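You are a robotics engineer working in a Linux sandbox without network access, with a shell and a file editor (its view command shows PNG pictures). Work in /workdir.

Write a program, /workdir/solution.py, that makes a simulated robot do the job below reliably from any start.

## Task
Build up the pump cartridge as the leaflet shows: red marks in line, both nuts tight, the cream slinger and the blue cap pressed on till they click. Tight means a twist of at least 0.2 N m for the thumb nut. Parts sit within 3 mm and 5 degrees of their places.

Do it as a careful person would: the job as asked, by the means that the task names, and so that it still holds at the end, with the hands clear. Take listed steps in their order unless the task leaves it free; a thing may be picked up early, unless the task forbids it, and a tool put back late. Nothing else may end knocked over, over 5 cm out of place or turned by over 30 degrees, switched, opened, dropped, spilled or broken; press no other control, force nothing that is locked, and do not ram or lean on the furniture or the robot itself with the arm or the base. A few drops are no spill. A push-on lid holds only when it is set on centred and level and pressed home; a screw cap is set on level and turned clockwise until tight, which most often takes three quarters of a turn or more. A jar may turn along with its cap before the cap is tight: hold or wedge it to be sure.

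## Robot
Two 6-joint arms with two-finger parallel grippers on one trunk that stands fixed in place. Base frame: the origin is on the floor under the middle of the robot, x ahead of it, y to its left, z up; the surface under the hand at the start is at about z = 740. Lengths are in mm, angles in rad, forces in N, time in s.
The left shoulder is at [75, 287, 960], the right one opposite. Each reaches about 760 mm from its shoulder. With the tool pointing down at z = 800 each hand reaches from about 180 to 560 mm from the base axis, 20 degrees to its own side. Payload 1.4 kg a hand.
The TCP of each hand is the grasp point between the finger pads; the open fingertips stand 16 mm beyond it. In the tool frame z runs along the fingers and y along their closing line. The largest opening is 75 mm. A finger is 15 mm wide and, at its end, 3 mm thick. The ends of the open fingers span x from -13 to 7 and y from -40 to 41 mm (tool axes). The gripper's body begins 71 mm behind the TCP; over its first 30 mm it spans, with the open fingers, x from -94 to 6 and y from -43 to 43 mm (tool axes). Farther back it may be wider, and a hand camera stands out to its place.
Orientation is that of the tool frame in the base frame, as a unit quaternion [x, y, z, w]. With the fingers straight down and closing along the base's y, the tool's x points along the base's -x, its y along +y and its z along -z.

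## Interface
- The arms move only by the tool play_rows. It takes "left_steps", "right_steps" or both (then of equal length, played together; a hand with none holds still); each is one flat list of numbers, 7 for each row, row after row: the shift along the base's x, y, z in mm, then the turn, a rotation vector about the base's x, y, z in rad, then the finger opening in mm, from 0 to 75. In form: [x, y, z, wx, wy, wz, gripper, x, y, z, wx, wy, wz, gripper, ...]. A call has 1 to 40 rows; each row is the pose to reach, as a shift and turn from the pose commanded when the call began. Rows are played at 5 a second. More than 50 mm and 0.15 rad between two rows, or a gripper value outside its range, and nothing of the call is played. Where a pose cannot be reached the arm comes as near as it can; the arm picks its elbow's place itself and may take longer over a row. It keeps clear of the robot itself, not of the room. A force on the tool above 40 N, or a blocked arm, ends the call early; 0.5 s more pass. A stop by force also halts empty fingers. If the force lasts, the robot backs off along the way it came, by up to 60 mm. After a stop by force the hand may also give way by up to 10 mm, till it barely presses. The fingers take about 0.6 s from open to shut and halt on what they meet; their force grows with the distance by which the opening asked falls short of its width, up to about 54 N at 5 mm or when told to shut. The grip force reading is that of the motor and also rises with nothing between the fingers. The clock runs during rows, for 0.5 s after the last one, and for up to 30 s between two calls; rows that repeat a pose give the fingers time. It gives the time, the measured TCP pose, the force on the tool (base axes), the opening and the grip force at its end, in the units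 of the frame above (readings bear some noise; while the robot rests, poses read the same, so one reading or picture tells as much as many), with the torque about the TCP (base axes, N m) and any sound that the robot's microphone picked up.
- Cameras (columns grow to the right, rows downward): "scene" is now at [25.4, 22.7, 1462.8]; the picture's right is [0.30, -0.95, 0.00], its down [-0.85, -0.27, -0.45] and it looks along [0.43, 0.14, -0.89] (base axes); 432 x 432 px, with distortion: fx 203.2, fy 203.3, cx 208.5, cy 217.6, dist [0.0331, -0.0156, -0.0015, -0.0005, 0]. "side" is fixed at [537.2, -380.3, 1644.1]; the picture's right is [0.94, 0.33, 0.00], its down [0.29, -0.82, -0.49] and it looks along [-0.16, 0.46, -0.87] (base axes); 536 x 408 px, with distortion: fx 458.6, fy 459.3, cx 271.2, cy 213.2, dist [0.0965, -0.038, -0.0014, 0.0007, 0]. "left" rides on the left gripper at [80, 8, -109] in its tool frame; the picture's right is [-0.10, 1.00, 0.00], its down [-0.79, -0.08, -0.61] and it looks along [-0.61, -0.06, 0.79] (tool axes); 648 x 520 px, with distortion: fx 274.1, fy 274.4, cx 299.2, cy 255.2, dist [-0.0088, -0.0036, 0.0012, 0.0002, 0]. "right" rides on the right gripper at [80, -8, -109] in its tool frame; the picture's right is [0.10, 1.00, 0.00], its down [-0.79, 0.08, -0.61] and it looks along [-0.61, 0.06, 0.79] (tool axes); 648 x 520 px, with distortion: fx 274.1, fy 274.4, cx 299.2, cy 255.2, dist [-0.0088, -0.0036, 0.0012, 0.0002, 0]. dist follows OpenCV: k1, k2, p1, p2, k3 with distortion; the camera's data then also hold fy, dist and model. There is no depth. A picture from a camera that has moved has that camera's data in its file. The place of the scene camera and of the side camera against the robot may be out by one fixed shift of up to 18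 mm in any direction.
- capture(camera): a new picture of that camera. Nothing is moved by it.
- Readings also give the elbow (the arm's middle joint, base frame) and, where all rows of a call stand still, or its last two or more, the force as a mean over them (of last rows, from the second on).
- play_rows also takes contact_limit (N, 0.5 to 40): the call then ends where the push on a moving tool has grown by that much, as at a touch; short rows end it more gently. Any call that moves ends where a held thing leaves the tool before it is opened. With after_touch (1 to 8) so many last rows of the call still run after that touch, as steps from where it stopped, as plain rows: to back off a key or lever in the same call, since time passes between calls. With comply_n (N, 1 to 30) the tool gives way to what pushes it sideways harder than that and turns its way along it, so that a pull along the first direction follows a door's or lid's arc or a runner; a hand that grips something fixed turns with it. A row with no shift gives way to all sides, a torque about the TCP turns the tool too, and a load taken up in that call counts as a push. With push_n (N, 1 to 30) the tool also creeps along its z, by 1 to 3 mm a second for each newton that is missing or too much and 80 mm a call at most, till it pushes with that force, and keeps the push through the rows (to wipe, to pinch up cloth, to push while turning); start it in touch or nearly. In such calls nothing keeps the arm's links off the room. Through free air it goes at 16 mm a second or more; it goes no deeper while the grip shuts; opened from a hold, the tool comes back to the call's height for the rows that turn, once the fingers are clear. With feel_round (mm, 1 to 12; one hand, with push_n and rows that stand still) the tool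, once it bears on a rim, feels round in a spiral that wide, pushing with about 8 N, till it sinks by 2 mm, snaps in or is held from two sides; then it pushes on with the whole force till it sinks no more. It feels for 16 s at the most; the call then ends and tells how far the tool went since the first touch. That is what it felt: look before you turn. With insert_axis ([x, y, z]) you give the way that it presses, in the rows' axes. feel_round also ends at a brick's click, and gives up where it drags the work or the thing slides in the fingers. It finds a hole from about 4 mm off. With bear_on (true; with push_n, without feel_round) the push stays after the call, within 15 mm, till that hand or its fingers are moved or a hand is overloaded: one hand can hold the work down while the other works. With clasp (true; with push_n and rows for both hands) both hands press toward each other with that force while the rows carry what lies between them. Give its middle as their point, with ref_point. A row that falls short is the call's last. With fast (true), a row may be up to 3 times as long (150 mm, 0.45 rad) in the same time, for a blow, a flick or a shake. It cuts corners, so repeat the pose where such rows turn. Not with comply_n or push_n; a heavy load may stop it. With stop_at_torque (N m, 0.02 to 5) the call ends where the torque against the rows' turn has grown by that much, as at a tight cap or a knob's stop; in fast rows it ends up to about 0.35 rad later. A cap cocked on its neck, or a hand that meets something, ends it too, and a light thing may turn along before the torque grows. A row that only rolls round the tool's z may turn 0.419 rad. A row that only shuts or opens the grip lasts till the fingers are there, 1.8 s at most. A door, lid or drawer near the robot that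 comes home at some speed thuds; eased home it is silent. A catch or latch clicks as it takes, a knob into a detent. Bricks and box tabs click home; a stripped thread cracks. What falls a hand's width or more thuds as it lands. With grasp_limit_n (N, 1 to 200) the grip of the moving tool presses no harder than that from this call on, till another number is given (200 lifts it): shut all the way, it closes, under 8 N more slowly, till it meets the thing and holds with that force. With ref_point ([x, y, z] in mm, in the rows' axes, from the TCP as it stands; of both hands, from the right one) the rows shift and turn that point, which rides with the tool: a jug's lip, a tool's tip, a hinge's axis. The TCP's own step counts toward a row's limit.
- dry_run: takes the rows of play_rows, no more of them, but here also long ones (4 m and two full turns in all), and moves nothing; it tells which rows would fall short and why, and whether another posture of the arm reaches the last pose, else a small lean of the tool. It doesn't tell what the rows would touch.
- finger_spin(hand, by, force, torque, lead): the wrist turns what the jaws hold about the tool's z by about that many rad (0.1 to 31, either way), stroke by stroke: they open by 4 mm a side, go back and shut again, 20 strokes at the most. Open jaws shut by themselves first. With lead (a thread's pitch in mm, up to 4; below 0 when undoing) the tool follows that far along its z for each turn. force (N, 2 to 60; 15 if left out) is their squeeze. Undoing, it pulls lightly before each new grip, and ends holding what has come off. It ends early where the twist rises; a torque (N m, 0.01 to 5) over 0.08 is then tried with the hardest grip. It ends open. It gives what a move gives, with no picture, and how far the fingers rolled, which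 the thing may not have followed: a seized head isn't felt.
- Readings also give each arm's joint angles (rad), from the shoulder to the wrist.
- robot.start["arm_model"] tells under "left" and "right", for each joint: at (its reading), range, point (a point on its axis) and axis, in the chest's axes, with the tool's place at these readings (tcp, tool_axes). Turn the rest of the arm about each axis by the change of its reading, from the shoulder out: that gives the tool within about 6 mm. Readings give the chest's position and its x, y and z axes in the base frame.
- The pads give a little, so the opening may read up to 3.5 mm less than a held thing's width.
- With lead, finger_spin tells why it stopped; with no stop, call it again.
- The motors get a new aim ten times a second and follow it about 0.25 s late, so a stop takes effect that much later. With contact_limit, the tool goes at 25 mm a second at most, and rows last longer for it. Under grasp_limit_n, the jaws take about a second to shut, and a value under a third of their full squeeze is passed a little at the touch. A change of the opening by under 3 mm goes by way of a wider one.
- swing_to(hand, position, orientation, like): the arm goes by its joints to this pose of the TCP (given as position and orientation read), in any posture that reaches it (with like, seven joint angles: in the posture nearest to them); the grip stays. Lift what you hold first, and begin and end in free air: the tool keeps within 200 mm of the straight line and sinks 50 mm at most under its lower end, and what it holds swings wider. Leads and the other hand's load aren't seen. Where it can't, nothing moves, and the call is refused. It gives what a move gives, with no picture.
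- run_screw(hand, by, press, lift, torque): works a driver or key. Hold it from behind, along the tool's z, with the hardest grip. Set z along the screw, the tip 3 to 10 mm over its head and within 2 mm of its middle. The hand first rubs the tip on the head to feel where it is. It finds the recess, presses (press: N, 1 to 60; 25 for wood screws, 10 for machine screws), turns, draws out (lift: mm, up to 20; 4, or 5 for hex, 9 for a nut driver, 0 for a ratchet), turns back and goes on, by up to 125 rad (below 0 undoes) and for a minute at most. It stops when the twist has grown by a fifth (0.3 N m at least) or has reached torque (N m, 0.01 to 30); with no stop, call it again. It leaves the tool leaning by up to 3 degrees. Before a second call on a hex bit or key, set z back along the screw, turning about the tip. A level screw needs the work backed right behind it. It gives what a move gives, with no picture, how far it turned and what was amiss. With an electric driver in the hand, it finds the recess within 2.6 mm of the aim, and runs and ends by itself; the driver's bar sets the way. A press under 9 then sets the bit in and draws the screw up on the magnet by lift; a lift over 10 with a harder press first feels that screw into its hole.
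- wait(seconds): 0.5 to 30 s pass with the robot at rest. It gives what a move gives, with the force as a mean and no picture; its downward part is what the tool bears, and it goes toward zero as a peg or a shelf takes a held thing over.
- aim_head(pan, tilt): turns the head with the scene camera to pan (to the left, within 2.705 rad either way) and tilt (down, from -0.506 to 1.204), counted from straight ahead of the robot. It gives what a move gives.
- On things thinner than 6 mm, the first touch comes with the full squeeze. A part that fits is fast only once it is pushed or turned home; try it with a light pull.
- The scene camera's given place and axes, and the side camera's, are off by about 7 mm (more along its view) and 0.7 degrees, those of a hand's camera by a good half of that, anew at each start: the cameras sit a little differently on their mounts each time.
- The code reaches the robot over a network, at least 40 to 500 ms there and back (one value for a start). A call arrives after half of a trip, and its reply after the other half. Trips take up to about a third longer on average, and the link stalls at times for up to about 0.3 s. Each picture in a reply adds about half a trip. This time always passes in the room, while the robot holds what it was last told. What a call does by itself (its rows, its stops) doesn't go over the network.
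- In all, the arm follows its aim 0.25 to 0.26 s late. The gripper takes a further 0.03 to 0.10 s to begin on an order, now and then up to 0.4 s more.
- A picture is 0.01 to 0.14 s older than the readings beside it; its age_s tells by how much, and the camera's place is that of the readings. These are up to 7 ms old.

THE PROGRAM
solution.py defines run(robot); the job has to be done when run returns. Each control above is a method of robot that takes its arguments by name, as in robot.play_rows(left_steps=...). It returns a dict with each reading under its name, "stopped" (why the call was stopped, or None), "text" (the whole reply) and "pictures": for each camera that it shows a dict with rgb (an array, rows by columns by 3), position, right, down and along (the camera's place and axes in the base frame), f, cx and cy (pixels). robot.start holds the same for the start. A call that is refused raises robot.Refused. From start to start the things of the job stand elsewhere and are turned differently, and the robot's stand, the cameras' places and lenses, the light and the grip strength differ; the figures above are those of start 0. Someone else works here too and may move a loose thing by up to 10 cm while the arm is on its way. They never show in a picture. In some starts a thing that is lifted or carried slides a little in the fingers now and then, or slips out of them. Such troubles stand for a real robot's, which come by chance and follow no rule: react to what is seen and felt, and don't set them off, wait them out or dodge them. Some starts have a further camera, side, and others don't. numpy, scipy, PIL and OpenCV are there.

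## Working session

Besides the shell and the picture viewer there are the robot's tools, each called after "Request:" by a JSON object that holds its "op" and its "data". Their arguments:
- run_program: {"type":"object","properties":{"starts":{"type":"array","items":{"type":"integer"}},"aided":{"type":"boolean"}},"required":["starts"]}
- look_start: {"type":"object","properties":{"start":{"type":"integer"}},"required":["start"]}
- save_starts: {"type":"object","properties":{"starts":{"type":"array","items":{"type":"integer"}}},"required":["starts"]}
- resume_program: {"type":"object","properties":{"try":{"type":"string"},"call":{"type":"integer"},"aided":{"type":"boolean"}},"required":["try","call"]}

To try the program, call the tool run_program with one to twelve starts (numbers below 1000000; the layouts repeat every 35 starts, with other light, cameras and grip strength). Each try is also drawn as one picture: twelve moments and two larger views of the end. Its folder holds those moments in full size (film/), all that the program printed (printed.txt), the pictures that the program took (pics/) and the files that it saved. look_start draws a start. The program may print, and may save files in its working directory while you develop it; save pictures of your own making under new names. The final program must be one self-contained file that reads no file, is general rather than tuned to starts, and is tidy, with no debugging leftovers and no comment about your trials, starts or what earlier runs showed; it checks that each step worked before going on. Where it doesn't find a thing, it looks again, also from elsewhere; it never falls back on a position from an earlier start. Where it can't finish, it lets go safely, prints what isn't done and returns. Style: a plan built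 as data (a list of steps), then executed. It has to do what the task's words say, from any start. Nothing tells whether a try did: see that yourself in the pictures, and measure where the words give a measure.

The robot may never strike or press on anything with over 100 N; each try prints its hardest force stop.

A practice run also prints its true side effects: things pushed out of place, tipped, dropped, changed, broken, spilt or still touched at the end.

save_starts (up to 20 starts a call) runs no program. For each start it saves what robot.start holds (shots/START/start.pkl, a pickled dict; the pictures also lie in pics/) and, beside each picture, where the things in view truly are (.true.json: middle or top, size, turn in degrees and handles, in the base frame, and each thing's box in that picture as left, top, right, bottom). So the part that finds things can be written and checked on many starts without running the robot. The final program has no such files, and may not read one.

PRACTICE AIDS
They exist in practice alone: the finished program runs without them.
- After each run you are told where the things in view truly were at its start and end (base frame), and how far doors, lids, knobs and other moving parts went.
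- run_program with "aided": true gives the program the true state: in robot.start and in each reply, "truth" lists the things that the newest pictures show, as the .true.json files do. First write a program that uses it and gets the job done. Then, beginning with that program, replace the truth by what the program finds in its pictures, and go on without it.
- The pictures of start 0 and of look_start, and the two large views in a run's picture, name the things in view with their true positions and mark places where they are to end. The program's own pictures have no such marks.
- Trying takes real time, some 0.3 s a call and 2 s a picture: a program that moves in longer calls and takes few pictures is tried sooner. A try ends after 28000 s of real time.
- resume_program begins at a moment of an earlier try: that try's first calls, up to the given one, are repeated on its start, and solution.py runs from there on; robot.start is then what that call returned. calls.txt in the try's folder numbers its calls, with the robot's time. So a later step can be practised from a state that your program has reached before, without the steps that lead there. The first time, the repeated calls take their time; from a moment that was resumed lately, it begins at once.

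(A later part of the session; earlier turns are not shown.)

```bash
cd /workdir; cat src/a_geometry.py src/b_robot.py src/c_parts.py
```

```text
from dataclasses import dataclass, field
from functools import cached_property, lru_cache
from itertools import islice, pairwise, product

import cv2
import numpy as np
from scipy.spatial.distance import cdist
from scipy.spatial.transform import Rotation

# ---------------------------------------------------------------- geometry

DEG = np.pi / 180
X, Y, Z = np.eye(3)
norm = np.linalg.norm


def rot(vector):
    return Rotation.from_rotvec(vector).as_matrix()


def rotvec(R):
    return Rotation.from_matrix(R).as_rotvec()


def pose(p=(0, 0, 0), R=np.eye(3)):
    """A 4 x 4 pose, or a stack of them."""
    T = np.zeros(np.broadcast_shapes(np.shape(p)[:-1], np.shape(R)[:-2]) + (4, 4))
    T[..., :3, :3], T[..., :3, 3], T[..., 3, 3] = R, p, 1
    return T


def turn(axis, angle):
    """The turn by an angle (or by each of many) about a unit axis."""
    K, angle = skew(axis), np.asarray(angle)[..., None, None]
    return pose(R=np.eye(3) + np.sin(angle) * K + (1 - np.cos(angle)) * (K @ K))


def flat(x, y, z, yaw=0.0):
    return pose((x, y, z)) @ turn(Z, yaw)


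def inv(T):
    R = np.swapaxes(T[..., :3, :3], -1, -2)
    return pose(-(R @ T[..., :3, 3:])[..., 0], R)


def apply(T, points):
    shift = T[:3, 3] if T.ndim == 2 else T[..., None, :3, 3]
    return np.asarray(points) @ np.swapaxes(T[..., :3, :3], -1, -2) + shift


def twist(d):
    """The small motion with shift d[:3] and turn d[3:]."""
    return pose(d[:3], rot(d[3:]))


def untwist(T):
    return np.r_[T[:3, 3], rotvec(T[:3, :3])]


def skew(v):
    return np.array([[0, -v[2], v[1]], [v[2], 0, -v[0]], [-v[1], v[0], 0]])


def adjoint(T):
    """Carries a small motion from the frame T into the frame that T is given in."""
    A = np.zeros((6, 6))
    A[:3, :3] = A[3:, 3:] = T[:3, :3]
    A[:3, 3:] = skew(T[:3, 3]) @ T[:3, :3]
    return A


def between(A, B, shares):
    """Poses on the straight way from A to B."""
    d = np.outer(shares, untwist(inv(A) @ B))
    return A @ pose(d[:, :3], rot(d[:, 3:]))


def shifted(T, shift):
    return pose(shift) @ T


def raised(T, height):
    return shifted(T, np.multiply.outer(height, Z))


def yaw_of(T):
    return np.arctan2(T[1, 0] - T[0, 1], T[0, 0] + T[1, 1])


def tilt_of(T):
    return np.arccos(np.clip(T[..., 2, 2], -1, 1))


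def wrap(angle, period=2 * np.pi):
    return (angle + period / 2) % period - period / 2


def unit(v):
    return v / np.maximum(norm(v, axis=-1, keepdims=True), 1e-9)


def circle(diameter, x=0.0, y=0.0):
    a = np.linspace(0, 2 * np.pi, 32 if diameter > 15 else 20, endpoint=False)
    return np.c_[x + diameter / 2 * np.cos(a), y + diameter / 2 * np.sin(a)]


def oblong(length, width, radius=0.0, x=0.0, y=0.0):
    arc = np.linspace(0, np.pi / 2, 10) if radius else [0]
    return np.array([[x + sx * (length / 2 - radius) + radius * np.cos(a + k * np.pi / 2),
                      y + sy * (width / 2 - radius) + radius * np.sin(a + k * np.pi / 2)]
                     for k, (sx, sy) in enumerate([(1, 1), (-1, 1), (-1, -1), (1, -1)]) for a in arc])


def angles(count):
    return np.arange(count) * 2 * np.pi / count


def scatter(shift, angle, axes=np.eye(4)):
    """The covariance of a pose that is off by about so many mm and degrees along and about the given axes."""
    spread = adjoint(axes) * np.r_[np.ones(3) * shift, np.ones(3) * angle * DEG]
    return spread @ spread.T


def rim(outline, z, step):
    """Points along a closed outline, each with the piece of the outline it stands for and the side it is on."""
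    sides = np.roll(outline, -1, 0) - outline
    ends = np.r_[0, np.cumsum(norm(sides, axis=1))]
    count = max(int(ends[-1] / step), 16)
    s = (np.arange(count) + 0.5) * ends[-1] / count
    side = np.searchsorted(ends, s) - 1
    way = unit(sides)[side]
    xy = outline[side] + way * (s - ends[side])[:, None]
    return np.c_[xy, np.full(count, z), way * ends[-1] / count, np.zeros(count)], side


FOOT, TOP, SIDE, HOLE = range(4)


class Solid:
    """A convex outline drawn up from z0 to z1, where it may have become another one (top).

    Bores (diameter, x, y) go right through; pits and sockets are outlines sunk into its top and its foot.
    Its edges may appear up to about `soft` mm from where they are drawn.
    """

    def __init__(self, outline, z0, z1, top=None, bores=(), pits=(), sockets=(), soft=0.15):
        top = outline if top is None else top
        self.z0, self.z1, self.bores, self.soft = z0, z1, bores, soft
        self.low, self.high = (np.c_[xy, np.full(len(xy), z)] for xy, z in ((outline, z0), (top, z1)))
        self.corners = np.r_[self.low, self.high]
        self.centre = (self.corners.min(0) + self.corners.max(0)) / 2
        self.radius = norm(self.corners - self.centre, axis=1).max()
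        self.step = 0.7 + self.radius / 30
        normals = unit(np.cross(np.roll(self.low, -1, 0) - self.low, self.high - self.low))
        self.planes = np.r_[normals, [-Z, Z]]
        self.limits = np.r_[(normals * self.low).sum(1), -z0, z1]
        self._list_edges((outline, top), (sockets, pits))

    def _list_edges(self, outlines, hollows):
        """Each edge point goes with the two faces that meet there."""
        n, edges, faces = len(self.low), [], []

        def add(points, kind, one, other):
            edges.append(np.c_[points, np.full(len(points), kind)])
            faces.append(np.c_[np.broadcast_to(one, len(points)), np.broadcast_to(other, len(points))])

        for kind, z in ((FOOT, self.z0), (TOP, self.z1)):
            way = np.repeat([1, 1 if kind == TOP else -1], 3)
            points, side = rim(outlines[kind], z, self.step)
            add(points * way, kind, n + kind, side)
            for hole in [circle(*bore) for bore in self.bores] + list(hollows[kind]):
                add(rim(hole, z, self.step)[0] * way, HOLE, n + kind, n + kind)
        count = int(np.ceil((self.z1 - self.z0) / self.step))
        for k, (low, high) in enumerate(zip(self.low, self.high)):
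            piece = (high - low) / count
            add(np.c_[low + np.outer(np.arange(count) + 0.5, piece), np.tile(piece, (count, 1))], SIDE, k, (k - 1) % n)
        self.all_edges, self.faces = np.vstack(edges), np.vstack(faces).T
        bend = (self.planes[self.faces[0]] * self.planes[self.faces[1]]).sum(1)
        self.sharp = (bend < 0.8) | (self.all_edges[:, 6] == HOLE)

    def edges(self, eye):
        """The edges that face the eye, as rows of point, piece and kind."""
        one, other = (self.planes @ eye > self.limits)[self.faces]
        keep = (one != other) | (one & self.sharp)
        edges = self.all_edges[keep]
        edges[(edges[:, 6] == SIDE) & ~one[keep], 3:6] *= -1
        return edges

    def hides(self, points, eye, grow):
        """Which of the points have this solid, grown by so much, between them and the eye."""
        rays = points - eye
        rate = rays @ self.planes.T
        t = (self.limits + grow - self.planes @ eye) / np.where(rate == 0, 1e-9, rate)
        enter = np.where(rate < 0, t, 0).max(1)
        leave = np.where(rate >= 0, t, 1).min(1, initial=1)
        hidden = enter < leave
        for diameter, x, y in self.bores:
            ends = eye[:2] - (x, y) + np.stack([enter, leave])[..., None] * rays[:, :2]
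            hidden &= norm(ends, axis=2).max(0) > diameter / 2 - grow
        return hidden

    def distance(self, points):
        """How far points lie outside the solid (below zero: inside)."""
        out = points @ self.planes.T - self.limits
        side, end = out[:, :-2].max(1), out[:, -2:].max(1)
        for diameter, x, y in self.bores:
            side = np.maximum(side, diameter / 2 - np.hypot(points[:, 0] - x, points[:, 1] - y))
        return np.where((side > 0) & (end > 0), np.hypot(side, end), np.maximum(side, end))


class Shape:
    """Several solids in one frame."""

    def __init__(self, *solids):
        self.solids = solids
        self.corners = np.vstack([solid.corners for solid in solids])
        self.centre = (self.corners.min(0) + self.corners.max(0)) / 2
        self.radius = norm(self.corners - self.centre, axis=1).max()
        self.soft = np.outer([solid.soft for solid in solids], [3.0, 1, 1, 1]).ravel()

    @cached_property
    def cloud(self):
        """Points along all edges, a few mm apart."""
        points = np.vstack([self.corners, *[solid.all_edges[:, :3] for solid in self.solids]])
        return points[np.unique(np.round(points / (1 + self.radius / 30)), axis=0, return_index=True)[1]]

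    @cached_property
    def hull(self):
        """One plain solid round the whole."""
        if len(self.corners) == 8:
            return self.solids[0]
        size = np.ptp(self.corners, axis=0)
        return Solid(oblong(*size[:2], 0, *self.centre[:2]), *(self.centre[2] + size[2] * np.array([-0.5, 0.5])))

    def edges(self, eye):
        """The edges seen from the eye, as rows of point, piece and group (four kinds a solid)."""
        edges = np.vstack([solid.edges(eye) + np.r_[np.zeros(6), 4 * k] for k, solid in enumerate(self.solids)])
        if len(self.solids) > 1:
            edges = edges[~self.hides(edges[:, :3], eye, -0.05)]
        return edges

    def hides(self, points, eye, grow):
        return np.any([solid.hides(points, eye, grow) for solid in self.solids], axis=0)

    def distance(self, points, most):
        """How far each point is from the shape, counted up to `most`."""
        found = np.full(points.shape[:-1], float(most))
        for solid in self.solids:
            near = np.all(np.abs(points - solid.centre) < np.ptp(solid.corners, axis=0) / 2 + most, axis=-1)
            if near.any():
                found[near] = np.minimum(found[near], solid.distance(points[near]))
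        return found


# ---------------------------------------------------------------- the robot's build

TABLE = 740.0
TIP = 16.0
PAD = np.array([0.8, 0, TIP - 4])
DOWN = turn(Y, np.pi)
WIDEST = 75.0
CAMERA = np.array([80.0, 7.8, -109.0])
MID_POSTURE = np.array([0.4, 0.5, 1.5, 0.9, 1.57, 0.0])

# Cuts through a finger: z, its back and front along x, its inside and outside along y from the half opening.
FINGER = [(TIP, -5.4, 7, -0.1, 2.85), (-10.8, -28.5, 7, 0.6, 7.65), (-35, -50.2, 7, 2.25, 17.5), (-54, -90, 7, 4, 25),
          (-66, -94, 7, 4, 25)]
GRIPPER_BODY = [Solid(oblong(102, 86, x=-43), -101, -64), Solid(circle(62, x=-44), -190, -101)]
BASE_PLATE = Shape(Solid(oblong(336, 886), 790, 860))
WALL = Shape(Solid(oblong(2400, 400, y=-200), 700, 1700))


def finger(side, opening):
    """The solids of one finger, from its tip up."""
    cuts = [(z, oblong(front - back, outside - inside, 0, (front + back) / 2, side * (opening + inside + outside) / 2))
            for z, back, front, inside, outside in FINGER]
    return [Solid(low, z0, z1, top=high, soft=0.05) for (z1, high), (z0, low) in zip(cuts, cuts[1:])]


@lru_cache(64)
def gripper(opening):
    return Shape(*finger(1, opening), *finger(-1, opening), *GRIPPER_BODY)


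class Fingertips(Shape):
    """The fingers' ends as the hand's own camera sees them: dark shapes with nothing but an outline."""

    def __init__(self, opening):
        super().__init__(*finger(1, opening)[:2], *finger(-1, opening)[:2])
        for solid in self.solids:
            solid.sharp[:] = False

    def edges(self, eye):
        edges = super().edges(eye)
        return edges[(edges[:, 6] % 4 == SIDE) | (edges[:, 2] == TIP)]


class Chain:
    """The joints of one arm as it is built. Every method takes one posture or pose, or a stack of them."""

    RANGE = np.array([[-2.583, 3.019], [-1.536, 2.059], [0.035, 3.054], [-1.536, 1.536], [0.035, 3.107],
                      [-2.059, 2.059]])

    def __init__(self, side):
        self.side = side
        self.points = np.array([[x, side * 300, z] for x, z in
                                ((60, 919), (80, 960), (80, 1224), (20, 1469), (20, 1543), (20, 1543))], float)
        self.axes = np.array([-side * Z, Y, Y, Y, -side * X, Y])
        self.tool = pose((64, side * 133.7, 1543)) @ turn(X, side * np.pi / 2)
        along = unit(np.array([-0.6094, -side * 0.0597, 0.7906]))
        right = unit(np.cross(along, Z))
        self.mount = pose(CAMERA * (1, side, 1), np.c_[right, np.cross(along, right), along])

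    def frames(self, q):
        """The tool's pose, and a point on each joint's axis with that axis."""
        T, points, axes = pose(np.zeros(np.shape(q)[:-1] + (3,))), [], []
        for k, (point, axis) in enumerate(zip(self.points, self.axes)):
            points.append(T[..., :3, :3] @ point + T[..., :3, 3])
            axes.append(T[..., :3, :3] @ axis)
            joint = turn(axis, q[..., k])
            joint[..., :3, 3] = point - joint[..., :3, :3] @ point
            T = T @ joint
        return T @ self.tool, np.stack(points, -2), np.stack(axes, -2)

    def forward(self, q):
        return self.frames(q)[0]

    def inverse(self, T):
        """The posture for a pose of the tool; not a number where the arm is too short."""
        s, x, z = self.side, T[..., :3, 0], T[..., :3, 2]
        wrist = T[..., :3, 3] - 166.3 * z - 44 * x - (60, s * 300, 960)
        out = unit(wrist * (1, 1, 0))
        across = np.cross(Z, out)
        pitch = np.arctan2((z * out).sum(-1), z[..., 2]) % (2 * np.pi)
        u, v = (wrist * out).sum(-1) - 20 - 74 * np.sin(pitch), wrist[..., 2] - 74 * np.cos(pitch)
        upper, fore = 264, np.hypot(60, 245)
        cos = (u * u + v * v - upper ** 2 - fore ** 2) / (2 * upper * fore)
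        bend = np.arccos(np.where(np.abs(cos) < 0.99, cos, np.nan))
        shoulder = np.arctan2(u, v) - np.arctan2(fore * np.sin(bend), upper + fore * cos)
        elbow = bend + np.arctan2(60, 245)
        level = out * np.cos(pitch)[..., None] - Z * np.sin(pitch)[..., None]
        return np.stack([-s * np.arctan2(out[..., 1], out[..., 0]), shoulder, elbow, pitch - shoulder - elbow,
                         np.arccos(np.clip(-s * (z * across).sum(-1), -1, 1)),
                         np.arctan2(-s * (np.cross(level, x) * z).sum(-1), (level * x).sum(-1))], -1)

    def room(self, q):
        """How far a posture is from the nearest end of a joint's travel, or from a straight elbow or wrist."""
        ends = np.minimum(q - self.RANGE[:, 0], self.RANGE[:, 1] - q).min(-1)
        return np.nan_to_num(np.minimum.reduce([ends, q[..., 2] - 0.38, 1.35 - np.abs(q[..., 4] - np.pi / 2)]), nan=-1)

    def jacobian(self, q):
        """How the tool shifts and turns, in the base's axes, with each joint."""
        T, points, axes = self.frames(q)
        return np.swapaxes(np.concatenate([np.cross(axes, T[..., None, :3, 3] - points), axes], -1), -1, -2)

    def weight(self, q, held=None):
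        """The torque (N m) that the arm's own weight and that of a held thing put on each joint."""
        T, points, axes = self.frames(q)
        p = np.moveaxis(points, -2, 0)
        masses = [(1, 1.47, (p[1] + p[2]) / 2), (2, 0.98, (p[2] + p[3]) / 2), (3, 0.47, 0.2 * p[3] + 0.8 * p[4]),
                  (5, 1.1, p[4] + T[..., :3, :3] @ (6, 0, 67))]
        if held:
            masses.append((5, held.kind.mass, T[..., :3, :] @ held.local @ (*held.shape.centre, 1)))
        lever = sum(mass * (centre[..., None, :] - points) * (np.arange(6) <= joint)[:, None]
                    for joint, mass, centre in masses)
        return (lever[..., 0] * axes[..., 1] - lever[..., 1] * axes[..., 0]) * 9.81e-3


# ---------------------------------------------------------------- the parts

# Colours, as middle and spread of (log red/green, log green/blue, log brightness) against the wood round about.
WOOD = (0, 0, 0), (0.1, 0.12, 0.5)
STEEL = (-0.18, -0.33, 0), (0.07, 0.09, 2)
WHITE = (-0.18, -0.3, 0), (0.12, 0.15, 5)
NAVY = (-0.37, -0.5, -0.2), (0.08, 0.09, 0.8)
BLACK = (-0.12, -0.25, -1.3), (0.09, 0.15, 0.5)
BROWN = (0.3, 0.12, -0.9), (0.1, 0.17, 0.6)
BRASS = (0.07, 0.6, 0), (0.13, 0.22, 1.2)
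CREAM = (-0.15, -0.15, 0.5), (0.05, 0.07, 0.35)
BLUE = (-0.55, -0.82, -0.2), (0.17, 0.17, 1)
RED = (0.65, 0, -0.4), (0.15, 0.12, 0.8)


@dataclass(eq=False)
class Kind:
    """A sort of thing. Its frame lies in the middle of its foot; red marks face -y."""

    name: str
    colour: tuple
    shape: Shape
    alike: int = 1  # how many turns about z look the same (ROUND: all)
    reversible: bool = False
    mass: float = 0.0
    pinches: list = field(default_factory=list)

    @cached_property
    def size(self):
        return np.ptp(self.shape.corners, axis=0)

    @cached_property
    def end_for_end(self):
        return pose(self.shape.centre) @ turn(Y, np.pi) @ pose(-self.shape.centre)

    @cached_property
    def symmetries(self):
        turns = turn(Z, angles(self.alike))
        return np.concatenate([turns, turns @ self.end_for_end]) if self.reversible else turns


def pinch(across, width, z, x=0.0, y=0.0, cost=0.0):
    """A way to grip: the closing direction, the width there, the point between the pads, and how poor a way it is."""
    return across, width, np.array([x, y, z], float), cost


ROUND = 24
STUDS = (40.8, -40.8)
PIN_HOLES = [(27.7, 17.1), (-27.7, 17.1)]
SLOT = oblong(9.4, 15.4)
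PORT = 21.5


def plate(name, height, mass, *bores, alike=1):
    shape = Shape(Solid(oblong(104, 60, 21), 0, height, bores=[*bores, *[(7.8, x, 0) for x in STUDS]], soft=0.1))
    pinches = [pinch(Y, 60, z, x, cost=abs(x) / 15 + max(z / height - 0.55, 0)) for x in (0, 24, -24) for z in (5.5, 8.5)]
    if bores[0][0] > 40:
        pinches += [pinch(X, 31.5, height - 5, x, cost=2) for x in (36.2, -36.2)]
    return Kind(name, STEEL, shape, alike, mass=mass, pinches=pinches)


def vane(name, colour, height):
    pinches = [pinch(Y, 4, height - 1.5, x, cost=abs(x) / 15) for x in (0, 1.5, -1.5, 3.5, -3.5)]
    pinches += [pinch(X, 13, height - 1.5, cost=0.5)]
    return Kind(name, colour, Shape(Solid(oblong(13, 4), 0, height)), 2, True, 0.002, pinches)


def rotor_body(z0, z1, sockets=()):
    """A disc with two slots along x: two halves and the web between them."""
    arc = np.linspace(0, 1, 17) * (np.pi - 0.25) + 0.125
    half = 21 * np.c_[np.cos(arc), np.sin(arc)]
    return Solid(half, z0, z1), Solid(-half, z0, z1), Solid(oblong(15.2, 5.6), z0 - 0.1, z1 + 0.1, sockets=sockets)


def body_pinches(*heights):
    return [pinch(rot(a * DEG * Z) @ Y, 42, z, cost=0.7) for a in (-60, -30, 0, 30, 60) for z in heights]


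STAND = Kind("stand", NAVY, Shape(
    Solid(oblong(150, 110), 2.3, 13.7, soft=0.4),
    Solid(oblong(104, 60, 21), 13.7, 34, pits=[SLOT, *[circle(7.1, *hole) for hole in PIN_HOLES]]),
    *[Solid(circle(5.7, x), 34, 108.5, soft=0.3) for x in STUDS]),
    pinches=[pinch(Y, 60, 23, x, cost=abs(x) / 60) for x in (0, 24, -24)]
    + [pinch(rot(a * Z) @ X, 6, 47, x, cost=1) for x in STUDS for a in angles(16)[:8]])
LEAFLET = Kind("leaflet", WHITE, Shape(Solid(oblong(170, 420), 0, 262, top=oblong(4, 420, x=68), soft=2)))
PLATE_TRAY = Kind("plate tray", WOOD, Shape(Solid(oblong(280, 260), 0, 15, soft=0.5,
                                                  pits=[oblong(15.4, 9.4, 0, 96, -68)])))
PARTS_TRAY = Kind("parts tray", WOOD, Shape(Solid(oblong(280, 240), 0, 15, soft=0.5, pits=[
    oblong(5.4, 14.7, 0, -105, -25), oblong(5.4, 14.7, 0, -105, -80),
    circle(18.6, 30, 70), circle(7, 100, 75), circle(7, 100, 5)])))

THICK_RING = plate("thick stator ring", 22, 0.66, (48, 0, 2), *[(7.6, *hole) for hole in PIN_HOLES])
MIDDLE_PLATE = plate("middle plate", 10, 0.42, (19.3, 0, 0), alike=2)
THIN_RING = plate("thin stator ring", 16, 0.48, (48, 0, 2))
COVER = plate("end cover", 12, 0.5, (18.5, 0, 0), (7, 0, PORT), (7, 0, -PORT))
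TALL_ROTOR = Kind(
    "tall rotor", STEEL,
    Shape(*rotor_body(10.5, 32), Solid(oblong(8, 13.6), 32, 52, soft=0.3), Solid(oblong(8, 13.6), 0, 10.5, soft=0.3)),
    alike=2, mass=0.25, pinches=[pinch(X, 8, 42), pinch(Y, 14, 42), *body_pinches(18, 26)])
SHORT_ROTOR = Kind(
    "short rotor", STEEL, Shape(*rotor_body(0, 15.5, [SLOT]), Solid(circle(12), 15.5, 44, soft=0.3)),
    alike=2, mass=0.18, pinches=[*[pinch(rot(a * Z) @ X, 12, 31) for a in angles(12)[:6]], *body_pinches(8)])
LONG_VANE = vane("long vane", BLACK, 21)
SHORT_VANE = vane("short vane", BROWN, 15)
PIN = Kind("dowel pin", STEEL, Shape(Solid(circle(4.2), 0, 1.3, top=circle(5.9)), Solid(circle(5.9), 1.3, 24.7),
                                     Solid(circle(5.9), 24.7, 26, top=circle(4.2))),
           ROUND, True, 0.005, [pinch(Y, 6, 20), pinch(Y, 6, 22.5, cost=0.3)])
WASHER = Kind("washer", STEEL, Shape(Solid(circle(18), 0, 4, bores=[(7.6, 0, 0)])), ROUND, True, 0.005,
              [pinch(Y, 18, 2), pinch(Y, 18, 4.3, cost=0.5), pinch(Z, 4, 2, 8, cost=1)])
NUT = Kind("thumb nut", BRASS, Shape(Solid(circle(14.6), 0, 6.6, bores=[(7, 0, 0)], soft=0.3),
                                     Solid(circle(25.2), 6.6, 17.7, bores=[(7, 0, 0)], soft=0.3)),
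           ROUND, mass=0.06, pinches=[pinch(Y, 24.5, 11), pinch(Y, 24.5, 14, cost=0.4), pinch(Y, 15, 0.5, cost=0.8),
                                      pinch(Z, 18, 9, 5, cost=1)])
BUSH = Kind("bearing bush", BRASS, Shape(Solid(circle(17), 0, 9, bores=[(13.4, 0, 0)]),
                                         Solid(circle(23.4), 9, 16.7, bores=[(13.4, 0, 0)], soft=0.25)),
            ROUND, mass=0.03, pinches=[pinch(Y, 24, 14.5), pinch(Y, 24, 16, cost=0.3), pinch(Y, 17, 3, cost=0.8)])
SLINGER = Kind("slinger", CREAM, Shape(Solid(circle(23.6), 0, 11.8, sockets=[circle(13)], soft=0.25)),
               ROUND, mass=0.005, pinches=[pinch(Y, 24, 7), pinch(Y, 24, 9, cost=0.3), pinch(Y, 24, 3, cost=0.3)])
CAP = Kind("blue cap", BLUE, Shape(Solid(circle(6), 0, 8.5), Solid(circle(13.8), 8.5, 24.4, soft=0.25)),
           ROUND, mass=0.003, pinches=[pinch(Y, 14, 19), pinch(Y, 14, 22.5, cost=0.3), pinch(Y, 6, 3, cost=0.6)])
VALVE = Kind("red valve", RED, Shape(Solid(circle(6), 0, 8), Solid(circle(13.6), 8, 18, soft=0.25),
                                     Solid(circle(13.6), 18, 19.5, top=circle(10.6), soft=0.25)),
             ROUND, mass=0.003, pinches=[pinch(Y, 14, 14), pinch(Y, 14, 16.5, cost=0.3), pinch(Y, 6, 2, cost=0.6)])

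PLATES = [THICK_RING, MIDDLE_PLATE, THIN_RING, COVER]
MARKED = [THICK_RING, THIN_RING, COVER]
ROTORS = [TALL_ROTOR, SHORT_ROTOR]

# The holders that the parts tray has for some of the parts, in the tray's frame.
NESTS = {LONG_VANE: [flat(-105, y, 9, np.pi / 2) for y in (85, 30)],
         PIN: [flat(-40, y, 6) for y in (85, 30)],
         WASHER: [flat(-40, y, 22) for y in (-25, -80)]}
```

```bash
cd /workdir; cat src/d_vision.py src/e_world.py
```

```text
# ---------------------------------------------------------------- fitting shapes to pictures

LINEAR_LIGHT = ((np.arange(256) / 128) ** 2.2).astype(np.float32)


def sample(image, pixels, interpolation=cv2.INTER_LINEAR):
    return cv2.remap(image, pixels.astype(np.float32), None, interpolation, borderMode=cv2.BORDER_REPLICATE)


class Picture:
    """A picture of a hand's camera. Its pose T and the grippers in it are filled in by the world model."""

    def __init__(self, data):
        self.rgb = np.ascontiguousarray(data["rgb"], np.uint8)
        self.size = np.array(self.rgb.shape[1::-1])
        self.focal = np.array([data["f"], data.get("fy", data["f"])])
        self.middle = np.array([data["cx"], data["cy"]])
        self.distortion = data.get("dist", np.zeros(5))
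        self.T, self.grippers, self.arm, self.postures = pose(), [], None, []

    def project(self, points):
        """The pixels of points given in the camera's frame."""
        k1, k2, p1, p2, _ = self.distortion
        x, y = np.moveaxis(np.clip(points[..., :2] / np.maximum(points[..., 2:], 1), -2, 2), -1, 0)
        r2 = x * x + y * y
        scale = 1 + k1 * r2 + k2 * r2 * r2 + 2 * p1 * y + 2 * p2 * x
        return np.stack([x * scale + p2 * r2, y * scale + p1 * r2], -1) * self.focal + self.middle

    def pixels(self, points):
        return self.project(apply(inv(self.T), points))

    def shows(self, pixels, border=3):
        return np.all((pixels > border) & (pixels < self.size - 1 - border), axis=-1)

    def distance(self, point):
        return norm(self.T[:3, 3] - point)

    def cover(self, bodies, corner=(0, 0), size=None):
        """A mask of the pixels that the bodies (pairs of shape and pose) take up."""
        mask = np.zeros((self.size if size is None else size)[::-1], np.uint8)
        for shape, T in bodies:
            for solid in shape.solids:
                outline = np.round((self.pixels(apply(T, solid.corners)) - corner) * 8).astype(np.int32)
                cv2.fillConvexPoly(mask, cv2.convexHull(outline), 1, shift=3)
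        return mask


class View:
    """The piece of a picture round one place, with the bodies that may stand in the way of it."""

    def __init__(self, picture, centre, radius, bodies=()):
        self.picture, self.camera, self.eye = picture, inv(picture.T), picture.T[:3, 3]
        ball = picture.pixels(centre + 1.1 * radius * unit(np.array(list(product((-1, 0, 1), repeat=3)))))
        self.corner = np.clip(ball.min(0) - 6, 0, picture.size - 12).astype(int)
        self.size = np.clip(ball.max(0) + 6, self.corner + 12, picture.size).astype(int) - self.corner
        self.window = np.s_[self.corner[1]:self.corner[1] + self.size[1], self.corner[0]:self.corner[0] + self.size[0]]
        self.light = cv2.GaussianBlur(LINEAR_LIGHT[picture.rgb[self.window]], (0, 0), 0.6)
        self.grain = {}
        self.screens = []
        way, depth = unit(centre - self.eye), picture.distance(centre)
        for shape, T, grow in [(*body, 1.0) for body in picture.grippers] + [(*body, -0.2) for body in bodies]:
            for solid in shape.solids:
                offset = apply(T, solid.centre) - self.eye
                if norm(np.cross(offset, way)) < solid.radius + radius and offset @ way < depth + solid.radius + radius:
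                    self.screens.append((solid, inv(T), grow))

    def direction(self, blur):
        """For each pixel, how clearly an edge runs through it and which way (as a doubled angle)."""
        if blur not in self.grain:
            image = cv2.GaussianBlur(self.picture.rgb[self.window].astype(np.float32), (0, 0), blur)
            gradient = (cv2.Sobel(image, -1, 1, 0) + 1j * cv2.Sobel(image, -1, 0, 1)) / 8
            self.grain[blur] = (gradient ** 2).sum(2) / ((np.abs(gradient) ** 2).sum(2) + 16 / blur)
        return self.grain[blur]

    def outline(self, shape, T):
        """The shape's visible edge points: pixel, normal, length in pixels, group, and motion with the pose."""
        C = self.camera @ T
        edges = shape.edges(inv(C)[:3, 3])
        edges = edges[self.picture.shows(self.picture.project(apply(C, edges[:, :3])))]
        for solid, frame, grow in self.screens:
            edges = edges[~solid.hides(apply(frame @ T, edges[:, :3]), apply(frame, self.eye), grow)]
        points = apply(C, edges[:, :3])
        pixels = self.picture.project(points)
        piece = self.picture.project(points + edges[:, 3:6] @ C[:3, :3].T) - pixels
        normal = unit(np.c_[-piece[:, 1], piece[:, 0]])
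        slope = np.c_[normal * self.picture.focal, -(normal * (pixels - self.picture.middle)).sum(1)]
        slope = slope / np.maximum(points[:, 2:], 1) @ C[:3, :3]
        return (pixels - self.corner, normal, norm(piece, axis=1), edges[:, 6].astype(int),
                np.c_[slope, np.cross(edges[:, :3], slope)])

    def slide(self, shape, T, reach):
        """The shift in pixels (up to reach) at which the outline lies best on edges, and the length that does."""
        pixels, normal, length, _, _ = self.outline(shape, T)
        if len(pixels) == 0:
            return np.zeros(2), 0.0, 0.0
        stride, skip = 1 + int(reach / 12), 1 + len(pixels) // 150
        steps = np.arange(-int(reach / stride), int(reach / stride) + 1) * stride
        shifts = np.array([shift for shift in product(steps, steps) if np.hypot(*shift) <= reach + 0.5])
        at = np.clip(np.round(pixels[::skip]).astype(int) + shifts[:, None], 0, self.size - 1)
        wanted = (length * (normal @ (1, -1j)) ** 2)[::skip] * skip
        agreed = (self.direction(0.6 + 0.5 * stride)[at[..., 1], at[..., 0]] * wanted).real.sum(1)
        return shifts[agreed.argmax()], agreed.max(), length.sum()

    def steps(self, pixels, normal, reach):
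        """Where the picture changes most steeply along each normal, and how clearly that is an edge (0 to 1)."""
        s = np.arange(-reach - 1, reach + 1.01, 0.5)
        line = pixels[:, None] + normal[:, None] * s[:, None]
        aside = 0.6 * np.c_[normal[:, 1], -normal[:, 0]][:, None]
        one, other = (sample(self.light, line + sign * aside, cv2.INTER_CUBIC) for sign in (1, -1))
        profile = (one + other) / 2
        slope = norm(profile[:, 2:] - profile[:, :-2], axis=2)
        before, here, after = slope[:, :-2], slope[:, 1:-1], slope[:, 2:]
        peak = (here >= before) & (here > after)
        place = s[2:-2] + 0.25 * peak * (before - after) / np.minimum(before - 2 * here + after, -1e-9)
        across = np.maximum(here ** 2 - ((one - other)[:, 2:-2] ** 2).sum(2), 0)
        across *= peak * 58 ** 2 / np.maximum(profile[:, 2:-2].mean(2), 0.01) ** 1.1
        return place, across / (across + 50) * (across > 5)


@dataclass
class Fit:
    T: np.ndarray
    information: np.ndarray
    matched: float
    seen: float
    holes: float = 0.0  # above zero as far as the holes are there, below zero as far as they are missing

    @property
    def quality(self):
        return self.matched / max(self.seen, 1)


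def align(shape, start, prior, views, reach, play=0.1, T=None):
    """Fit a shape's edges to the views, from about `reach` pixels off. Each view may be out by `play` pixels."""
    T = start if T is None else T
    first = 6 + 2 * len(views)
    stiffness = np.diag(np.r_[np.zeros(6), np.full(2 * len(views), play ** -2), shape.soft ** -2])
    stiffness[:6, :6] = np.linalg.inv(prior)
    d = np.zeros(len(stiffness))
    if play > 1:
        d[6:first] = np.concatenate([view.slide(shape, T, 3 * play)[0] for view in views])
    for reach in [r for r in (12, 8, 5, 3) if r < 1.5 * reach] + [2, 2]:
        rows = []
        for k, view in enumerate(views):
            pixels, normal, length, group, motion = view.outline(shape, T)
            if len(pixels):
                J, own = np.zeros((len(pixels), len(d))), slice(6 + 2 * k, 8 + 2 * k)
                J[:, :6], J[:, own] = motion, normal
                J[np.arange(len(J)), first + group] = norm(motion[:, :3], axis=1)
                place, strength = view.steps(pixels + d[own], normal, reach)
                rows.append((J, length, place + (normal @ d[own])[:, None], strength, group % 4 == HOLE))
        if not rows:
            return Fit(start, np.zeros((6, 6)), 0, 0)
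        J, length, place, strength, hole = map(np.concatenate, zip(*rows))
        d[:6] = 0
        pull = stiffness[:, :6] @ untwist(inv(start) @ T)
        for width in reach * np.array([0.6, 0.4, 0.3]):
            trust = strength / (1 + ((place - (J @ d)[:, None]) / width) ** 2) ** 2
            best = np.arange(len(J)), trust.argmax(1)
            weight = trust[best] * np.minimum(length / 3, 1) / (0.7 * width) ** 2
            H = J.T @ (J * weight[:, None])
            d = np.linalg.solve(H + stiffness, J.T @ (weight * place[best]) - pull)
        T = T @ twist(d[:6])
    information = H[:6, :6] - H[:6, 6:] @ np.linalg.solve((H + stiffness)[6:, 6:], H[6:, :6])
    return Fit(T, information, trust[best] @ length, length.sum(), (trust[best] - 0.35) @ (length * hole))


def nudged(shape, T, prior, views, shifts):
    """The likeliest change of the pose that shifts the shape's middle by so many pixels in each view."""
    steps = np.r_[np.zeros((1, 3)), np.eye(3), np.cross(np.eye(3), shape.centre)] * 0.01
    points = apply(T, shape.centre + steps)
    J = np.vstack([(pixels[1:] - pixels[0]).T * 100 for pixels in (view.picture.pixels(points) for view in views)])
    return T @ twist(prior @ J.T @ np.linalg.solve(J @ prior @ J.T + np.eye(len(J)) / 2, np.concatenate(shifts)))


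# ---------------------------------------------------------------- what is known of the arms and the things

class Frame:
    """Something with a pose in a parent's frame, whose six unknowns the world model keeps track of."""

    def __init__(self, world, T, covariance, parent=None):
        self.world, self.local, self.parent = world, T, parent
        self.columns = world.enrol(self, covariance)

    @property
    def T(self):
        return self.local if self.parent is None else self.parent.T @ self.local

    def motion(self):
        """How the pose moves, in its own axes, with each unknown of the world model."""
        if self.parent is None:
            J = np.zeros((6, len(self.world.P)))
        else:
            J = adjoint(inv(self.local)) @ self.parent.motion()
        J[:, self.columns] += np.eye(6)
        return J

    def correct(self, d):
        self.local = self.local @ twist(d)

    def loosen(self, covariance):
        self.world.P[self.columns, self.columns] += covariance

    def reset(self, local, covariance, parent=None):
        self.local, self.parent = local, parent
        self.world.P[self.columns] = self.world.P[:, self.columns] = 0
        self.loosen(covariance)

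    def reframe(self, change):
        """Lay the frame's axes differently, with no change in what is known."""
        A, P = adjoint(inv(change)), self.world.P
        P[self.columns] = A @ P[self.columns]
        P[:, self.columns] = P[:, self.columns] @ A.T
        self.local = self.local @ change

    def attach(self, parent):
        """From now on ride with another parent (None: the room)."""
        local, J, P = self.T, self.motion(), self.world.P
        if parent is not None:
            local = inv(parent.T) @ local
            J = J - adjoint(inv(local)) @ parent.motion()
        P[self.columns] = J @ P
        P[:, self.columns] = P @ J.T
        self.local, self.parent = local, parent


class Thing(Frame):
    def __init__(self, world, kind, T, covariance):
        super().__init__(world, T, covariance)
        self.kind, self.shape, self.merit, self.fitted = kind, kind.shape, 0.0, False

    @property
    def centre(self):
        return apply(self.T, self.shape.centre)

    @property
    def body(self):
        return self.shape, self.T


class Arm:
    """Where an arm's tool truly is, from its readings and the errors of its joints as far as they are learnt."""

    BASE, OFFSET, GAIN, FLEX, SLACK = (slice(k, k + 6) for k in range(0, 30, 6))
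    PLAY = np.array([0.12, 0.12, 0.12, 0.2, 0.2, 0.3]) * DEG

    def __init__(self, world, name):
        self.world, self.name = world, name
        self.chain = Chain(1 if name == "left" else -1)
        self.usual_weight = self.chain.weight(MID_POSTURE)
        self.errors = np.zeros(30)
        self.errors[self.FLEX] = 0.006
        doubt = np.r_[np.repeat([4, 0.01], 3), np.repeat([0.02, 0.035], 3), np.repeat([0.01, 0.004], 6), self.PLAY]
        self.columns = world.enrol(self, np.diag(doubt ** 2))
        self.camera = Frame(world, self.chain.mount, scatter((3, 2, 4), 0.3), self)
        self.q, self.opening, self.held = MID_POSTURE, WIDEST, None
        self.force, self.torque = np.zeros(3), np.zeros(3)

    @property
    def base(self):
        return pose(self.chain.points[0]) @ twist(self.errors[self.BASE]) @ pose(-self.chain.points[0])

    @property
    def T(self):
        return self.forward(self.q)

    @property
    def body(self):
        return gripper(round(self.opening, 1)), self.T

    def weight(self, q):
        return self.chain.weight(q, self.held) - self.usual_weight

    def error(self, q):
        e = self.errors
        return e[self.OFFSET] + e[self.GAIN] * (q - MID_POSTURE) + e[self.FLEX] * self.weight(q) + e[self.SLACK]

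    def forward(self, q):
        return self.base @ self.chain.forward(q + self.error(q))

    def inverse(self, T):
        q = true = self.chain.inverse(inv(self.base) @ T)
        for _ in range(3):
            q = true - self.error(q)
        return q

    def motion(self):
        T, base = self.T, self.base
        joints = np.kron(np.eye(2), T[:3, :3].T @ base[:3, :3]) @ self.chain.jacobian(self.q + self.error(self.q))
        J = np.zeros((6, len(self.world.P)))
        J[:, self.columns] = np.hstack([adjoint(inv(T) @ base @ pose(self.chain.points[0])), joints,
                                        joints * (self.q - MID_POSTURE), joints * self.weight(self.q), joints])
        return J

    def correct(self, d):
        self.errors += d

    def slacken(self, keep):
        """Forget all but a share of what is known of the joints' play."""
        P, slack = self.world.P, np.r_[self.columns][self.SLACK]
        self.errors[self.SLACK] *= keep
        P[slack] *= keep
        P[:, slack] *= keep
        P[slack, slack] += (1 - keep ** 2) * self.PLAY ** 2

    def moved(self, q, opening):
        if norm(q - self.q) > 0.0015:
            self.slacken(0.9 * np.exp(-norm(q - self.q) / 0.5))
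        self.q, self.opening = q, opening


class World:
    """A Kalman filter over the errors of both arms and the poses of all things found."""

    def __init__(self, robot):
        self.robot, self.P, self.owners, self.things = robot, np.zeros((0, 0)), [], []
        self.arms = self.left, self.right = Hand(self, "left"), Hand(self, "right")
        self.wall, self.bench = flat(0, -425, 0), None

    def enrol(self, owner, covariance):
        columns = slice(len(self.P), len(self.P) + len(covariance))
        self.P = np.pad(self.P, (0, len(covariance)))
        self.P[columns, columns] = covariance
        self.owners.append(owner)
        return columns

    def add(self, kind, T, covariance):
        self.things.append(Thing(self, kind, T, covariance))
        return self.things[-1]

    def all(self, kind):
        return [thing for thing in self.things if thing.kind is kind]

    def other(self, arm):
        return self.right if arm is self.left else self.left

    def bodies(self, *without):
        return [thing.body for thing in self.things if thing not in without]

    def obstacles(self, *without):
        """The room, and all things that no hand holds."""
        return self.bodies(self.left.held, self.right.held, *without) + [(WALL, self.wall), (BASE_PLATE, pose())]

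    def learn(self, J, pull, gain):
        spread = self.P @ J.T
        self.P -= spread @ gain @ spread.T
        self.P = (self.P + self.P.T) / 2
        for owner in self.owners:
            owner.correct(spread[owner.columns] @ pull)

    def measure(self, J, surprise, noise):
        """Take in that the quantities which move as J says are larger than thought by `surprise`."""
        gain = np.linalg.inv(J @ self.P @ J.T + np.diag(np.square(noise)))
        self.learn(J, gain @ surprise, gain)

    def rest(self, thing, height):
        """Take in that a thing stands level with its foot at this height."""
        T = thing.T
        J = np.kron(np.eye(2), T[:3, :3]) @ thing.motion()
        lean = np.cross(T[:3, 2] * np.sign(T[2, 2]), Z)
        self.measure(J[2:5], np.r_[height - T[2, 3], lean[:2]], (0.15, 0.001, 0.001))

    def place(self, picture, arm):
        picture.T, picture.grippers = arm.camera.T, [arm.body, self.other(arm).body]

    def sight(self, picture, arm, frame, shape, least=0.45):
        """Find a shape where the picture should show it and, if it is there, learn from that."""
        self.place(picture, arm)
        T = frame.T
        J = frame.motion() - adjoint(inv(T) @ picture.T) @ arm.camera.motion()
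        prior = J @ self.P @ J.T + scatter(0.08, 0.08)
        doubt = np.sqrt(np.trace(prior[:3, :3]) + shape.radius ** 2 * np.trace(prior[3:, 3:]))
        view = View(picture, apply(T, shape.centre), shape.radius + 2 * doubt, self.bodies(frame))
        if frame is arm:
            view.screens = [screen for screen in view.screens if screen[2] < 0]
        motion = view.outline(shape, T)[4]
        if len(motion) < 8:
            return Fit(T, np.zeros((6, 6)), 0, 0)
        reach = 2.5 * np.sqrt(np.percentile(((motion @ prior) * motion).sum(1), 80))
        guesses = [T]
        if reach > 3:
            turns = (0,) if reach < 15 else (0, -4, 4, -8, 8)
            guesses += [nudged(shape, turned, prior, [view], [view.slide(shape, turned, min(reach, 70))[0]])
                        for turned in T @ turn(Z, np.array(turns) * DEG)]
        fit = max((align(shape, T, prior, [view], min(reach, 3 + reach / 5), T=guess) for guess in guesses),
                  key=lambda fit: fit.matched)
        d = untwist(inv(T) @ fit.T)
        pull = np.linalg.solve(prior, d)
        if d @ pull > 40:
            fit.matched = 0
        if fit.quality >= least:
            self.learn(J, pull, np.linalg.solve(np.eye(6) + fit.information @ prior, fit.information))
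            self.place(picture, arm)
        return fit
```

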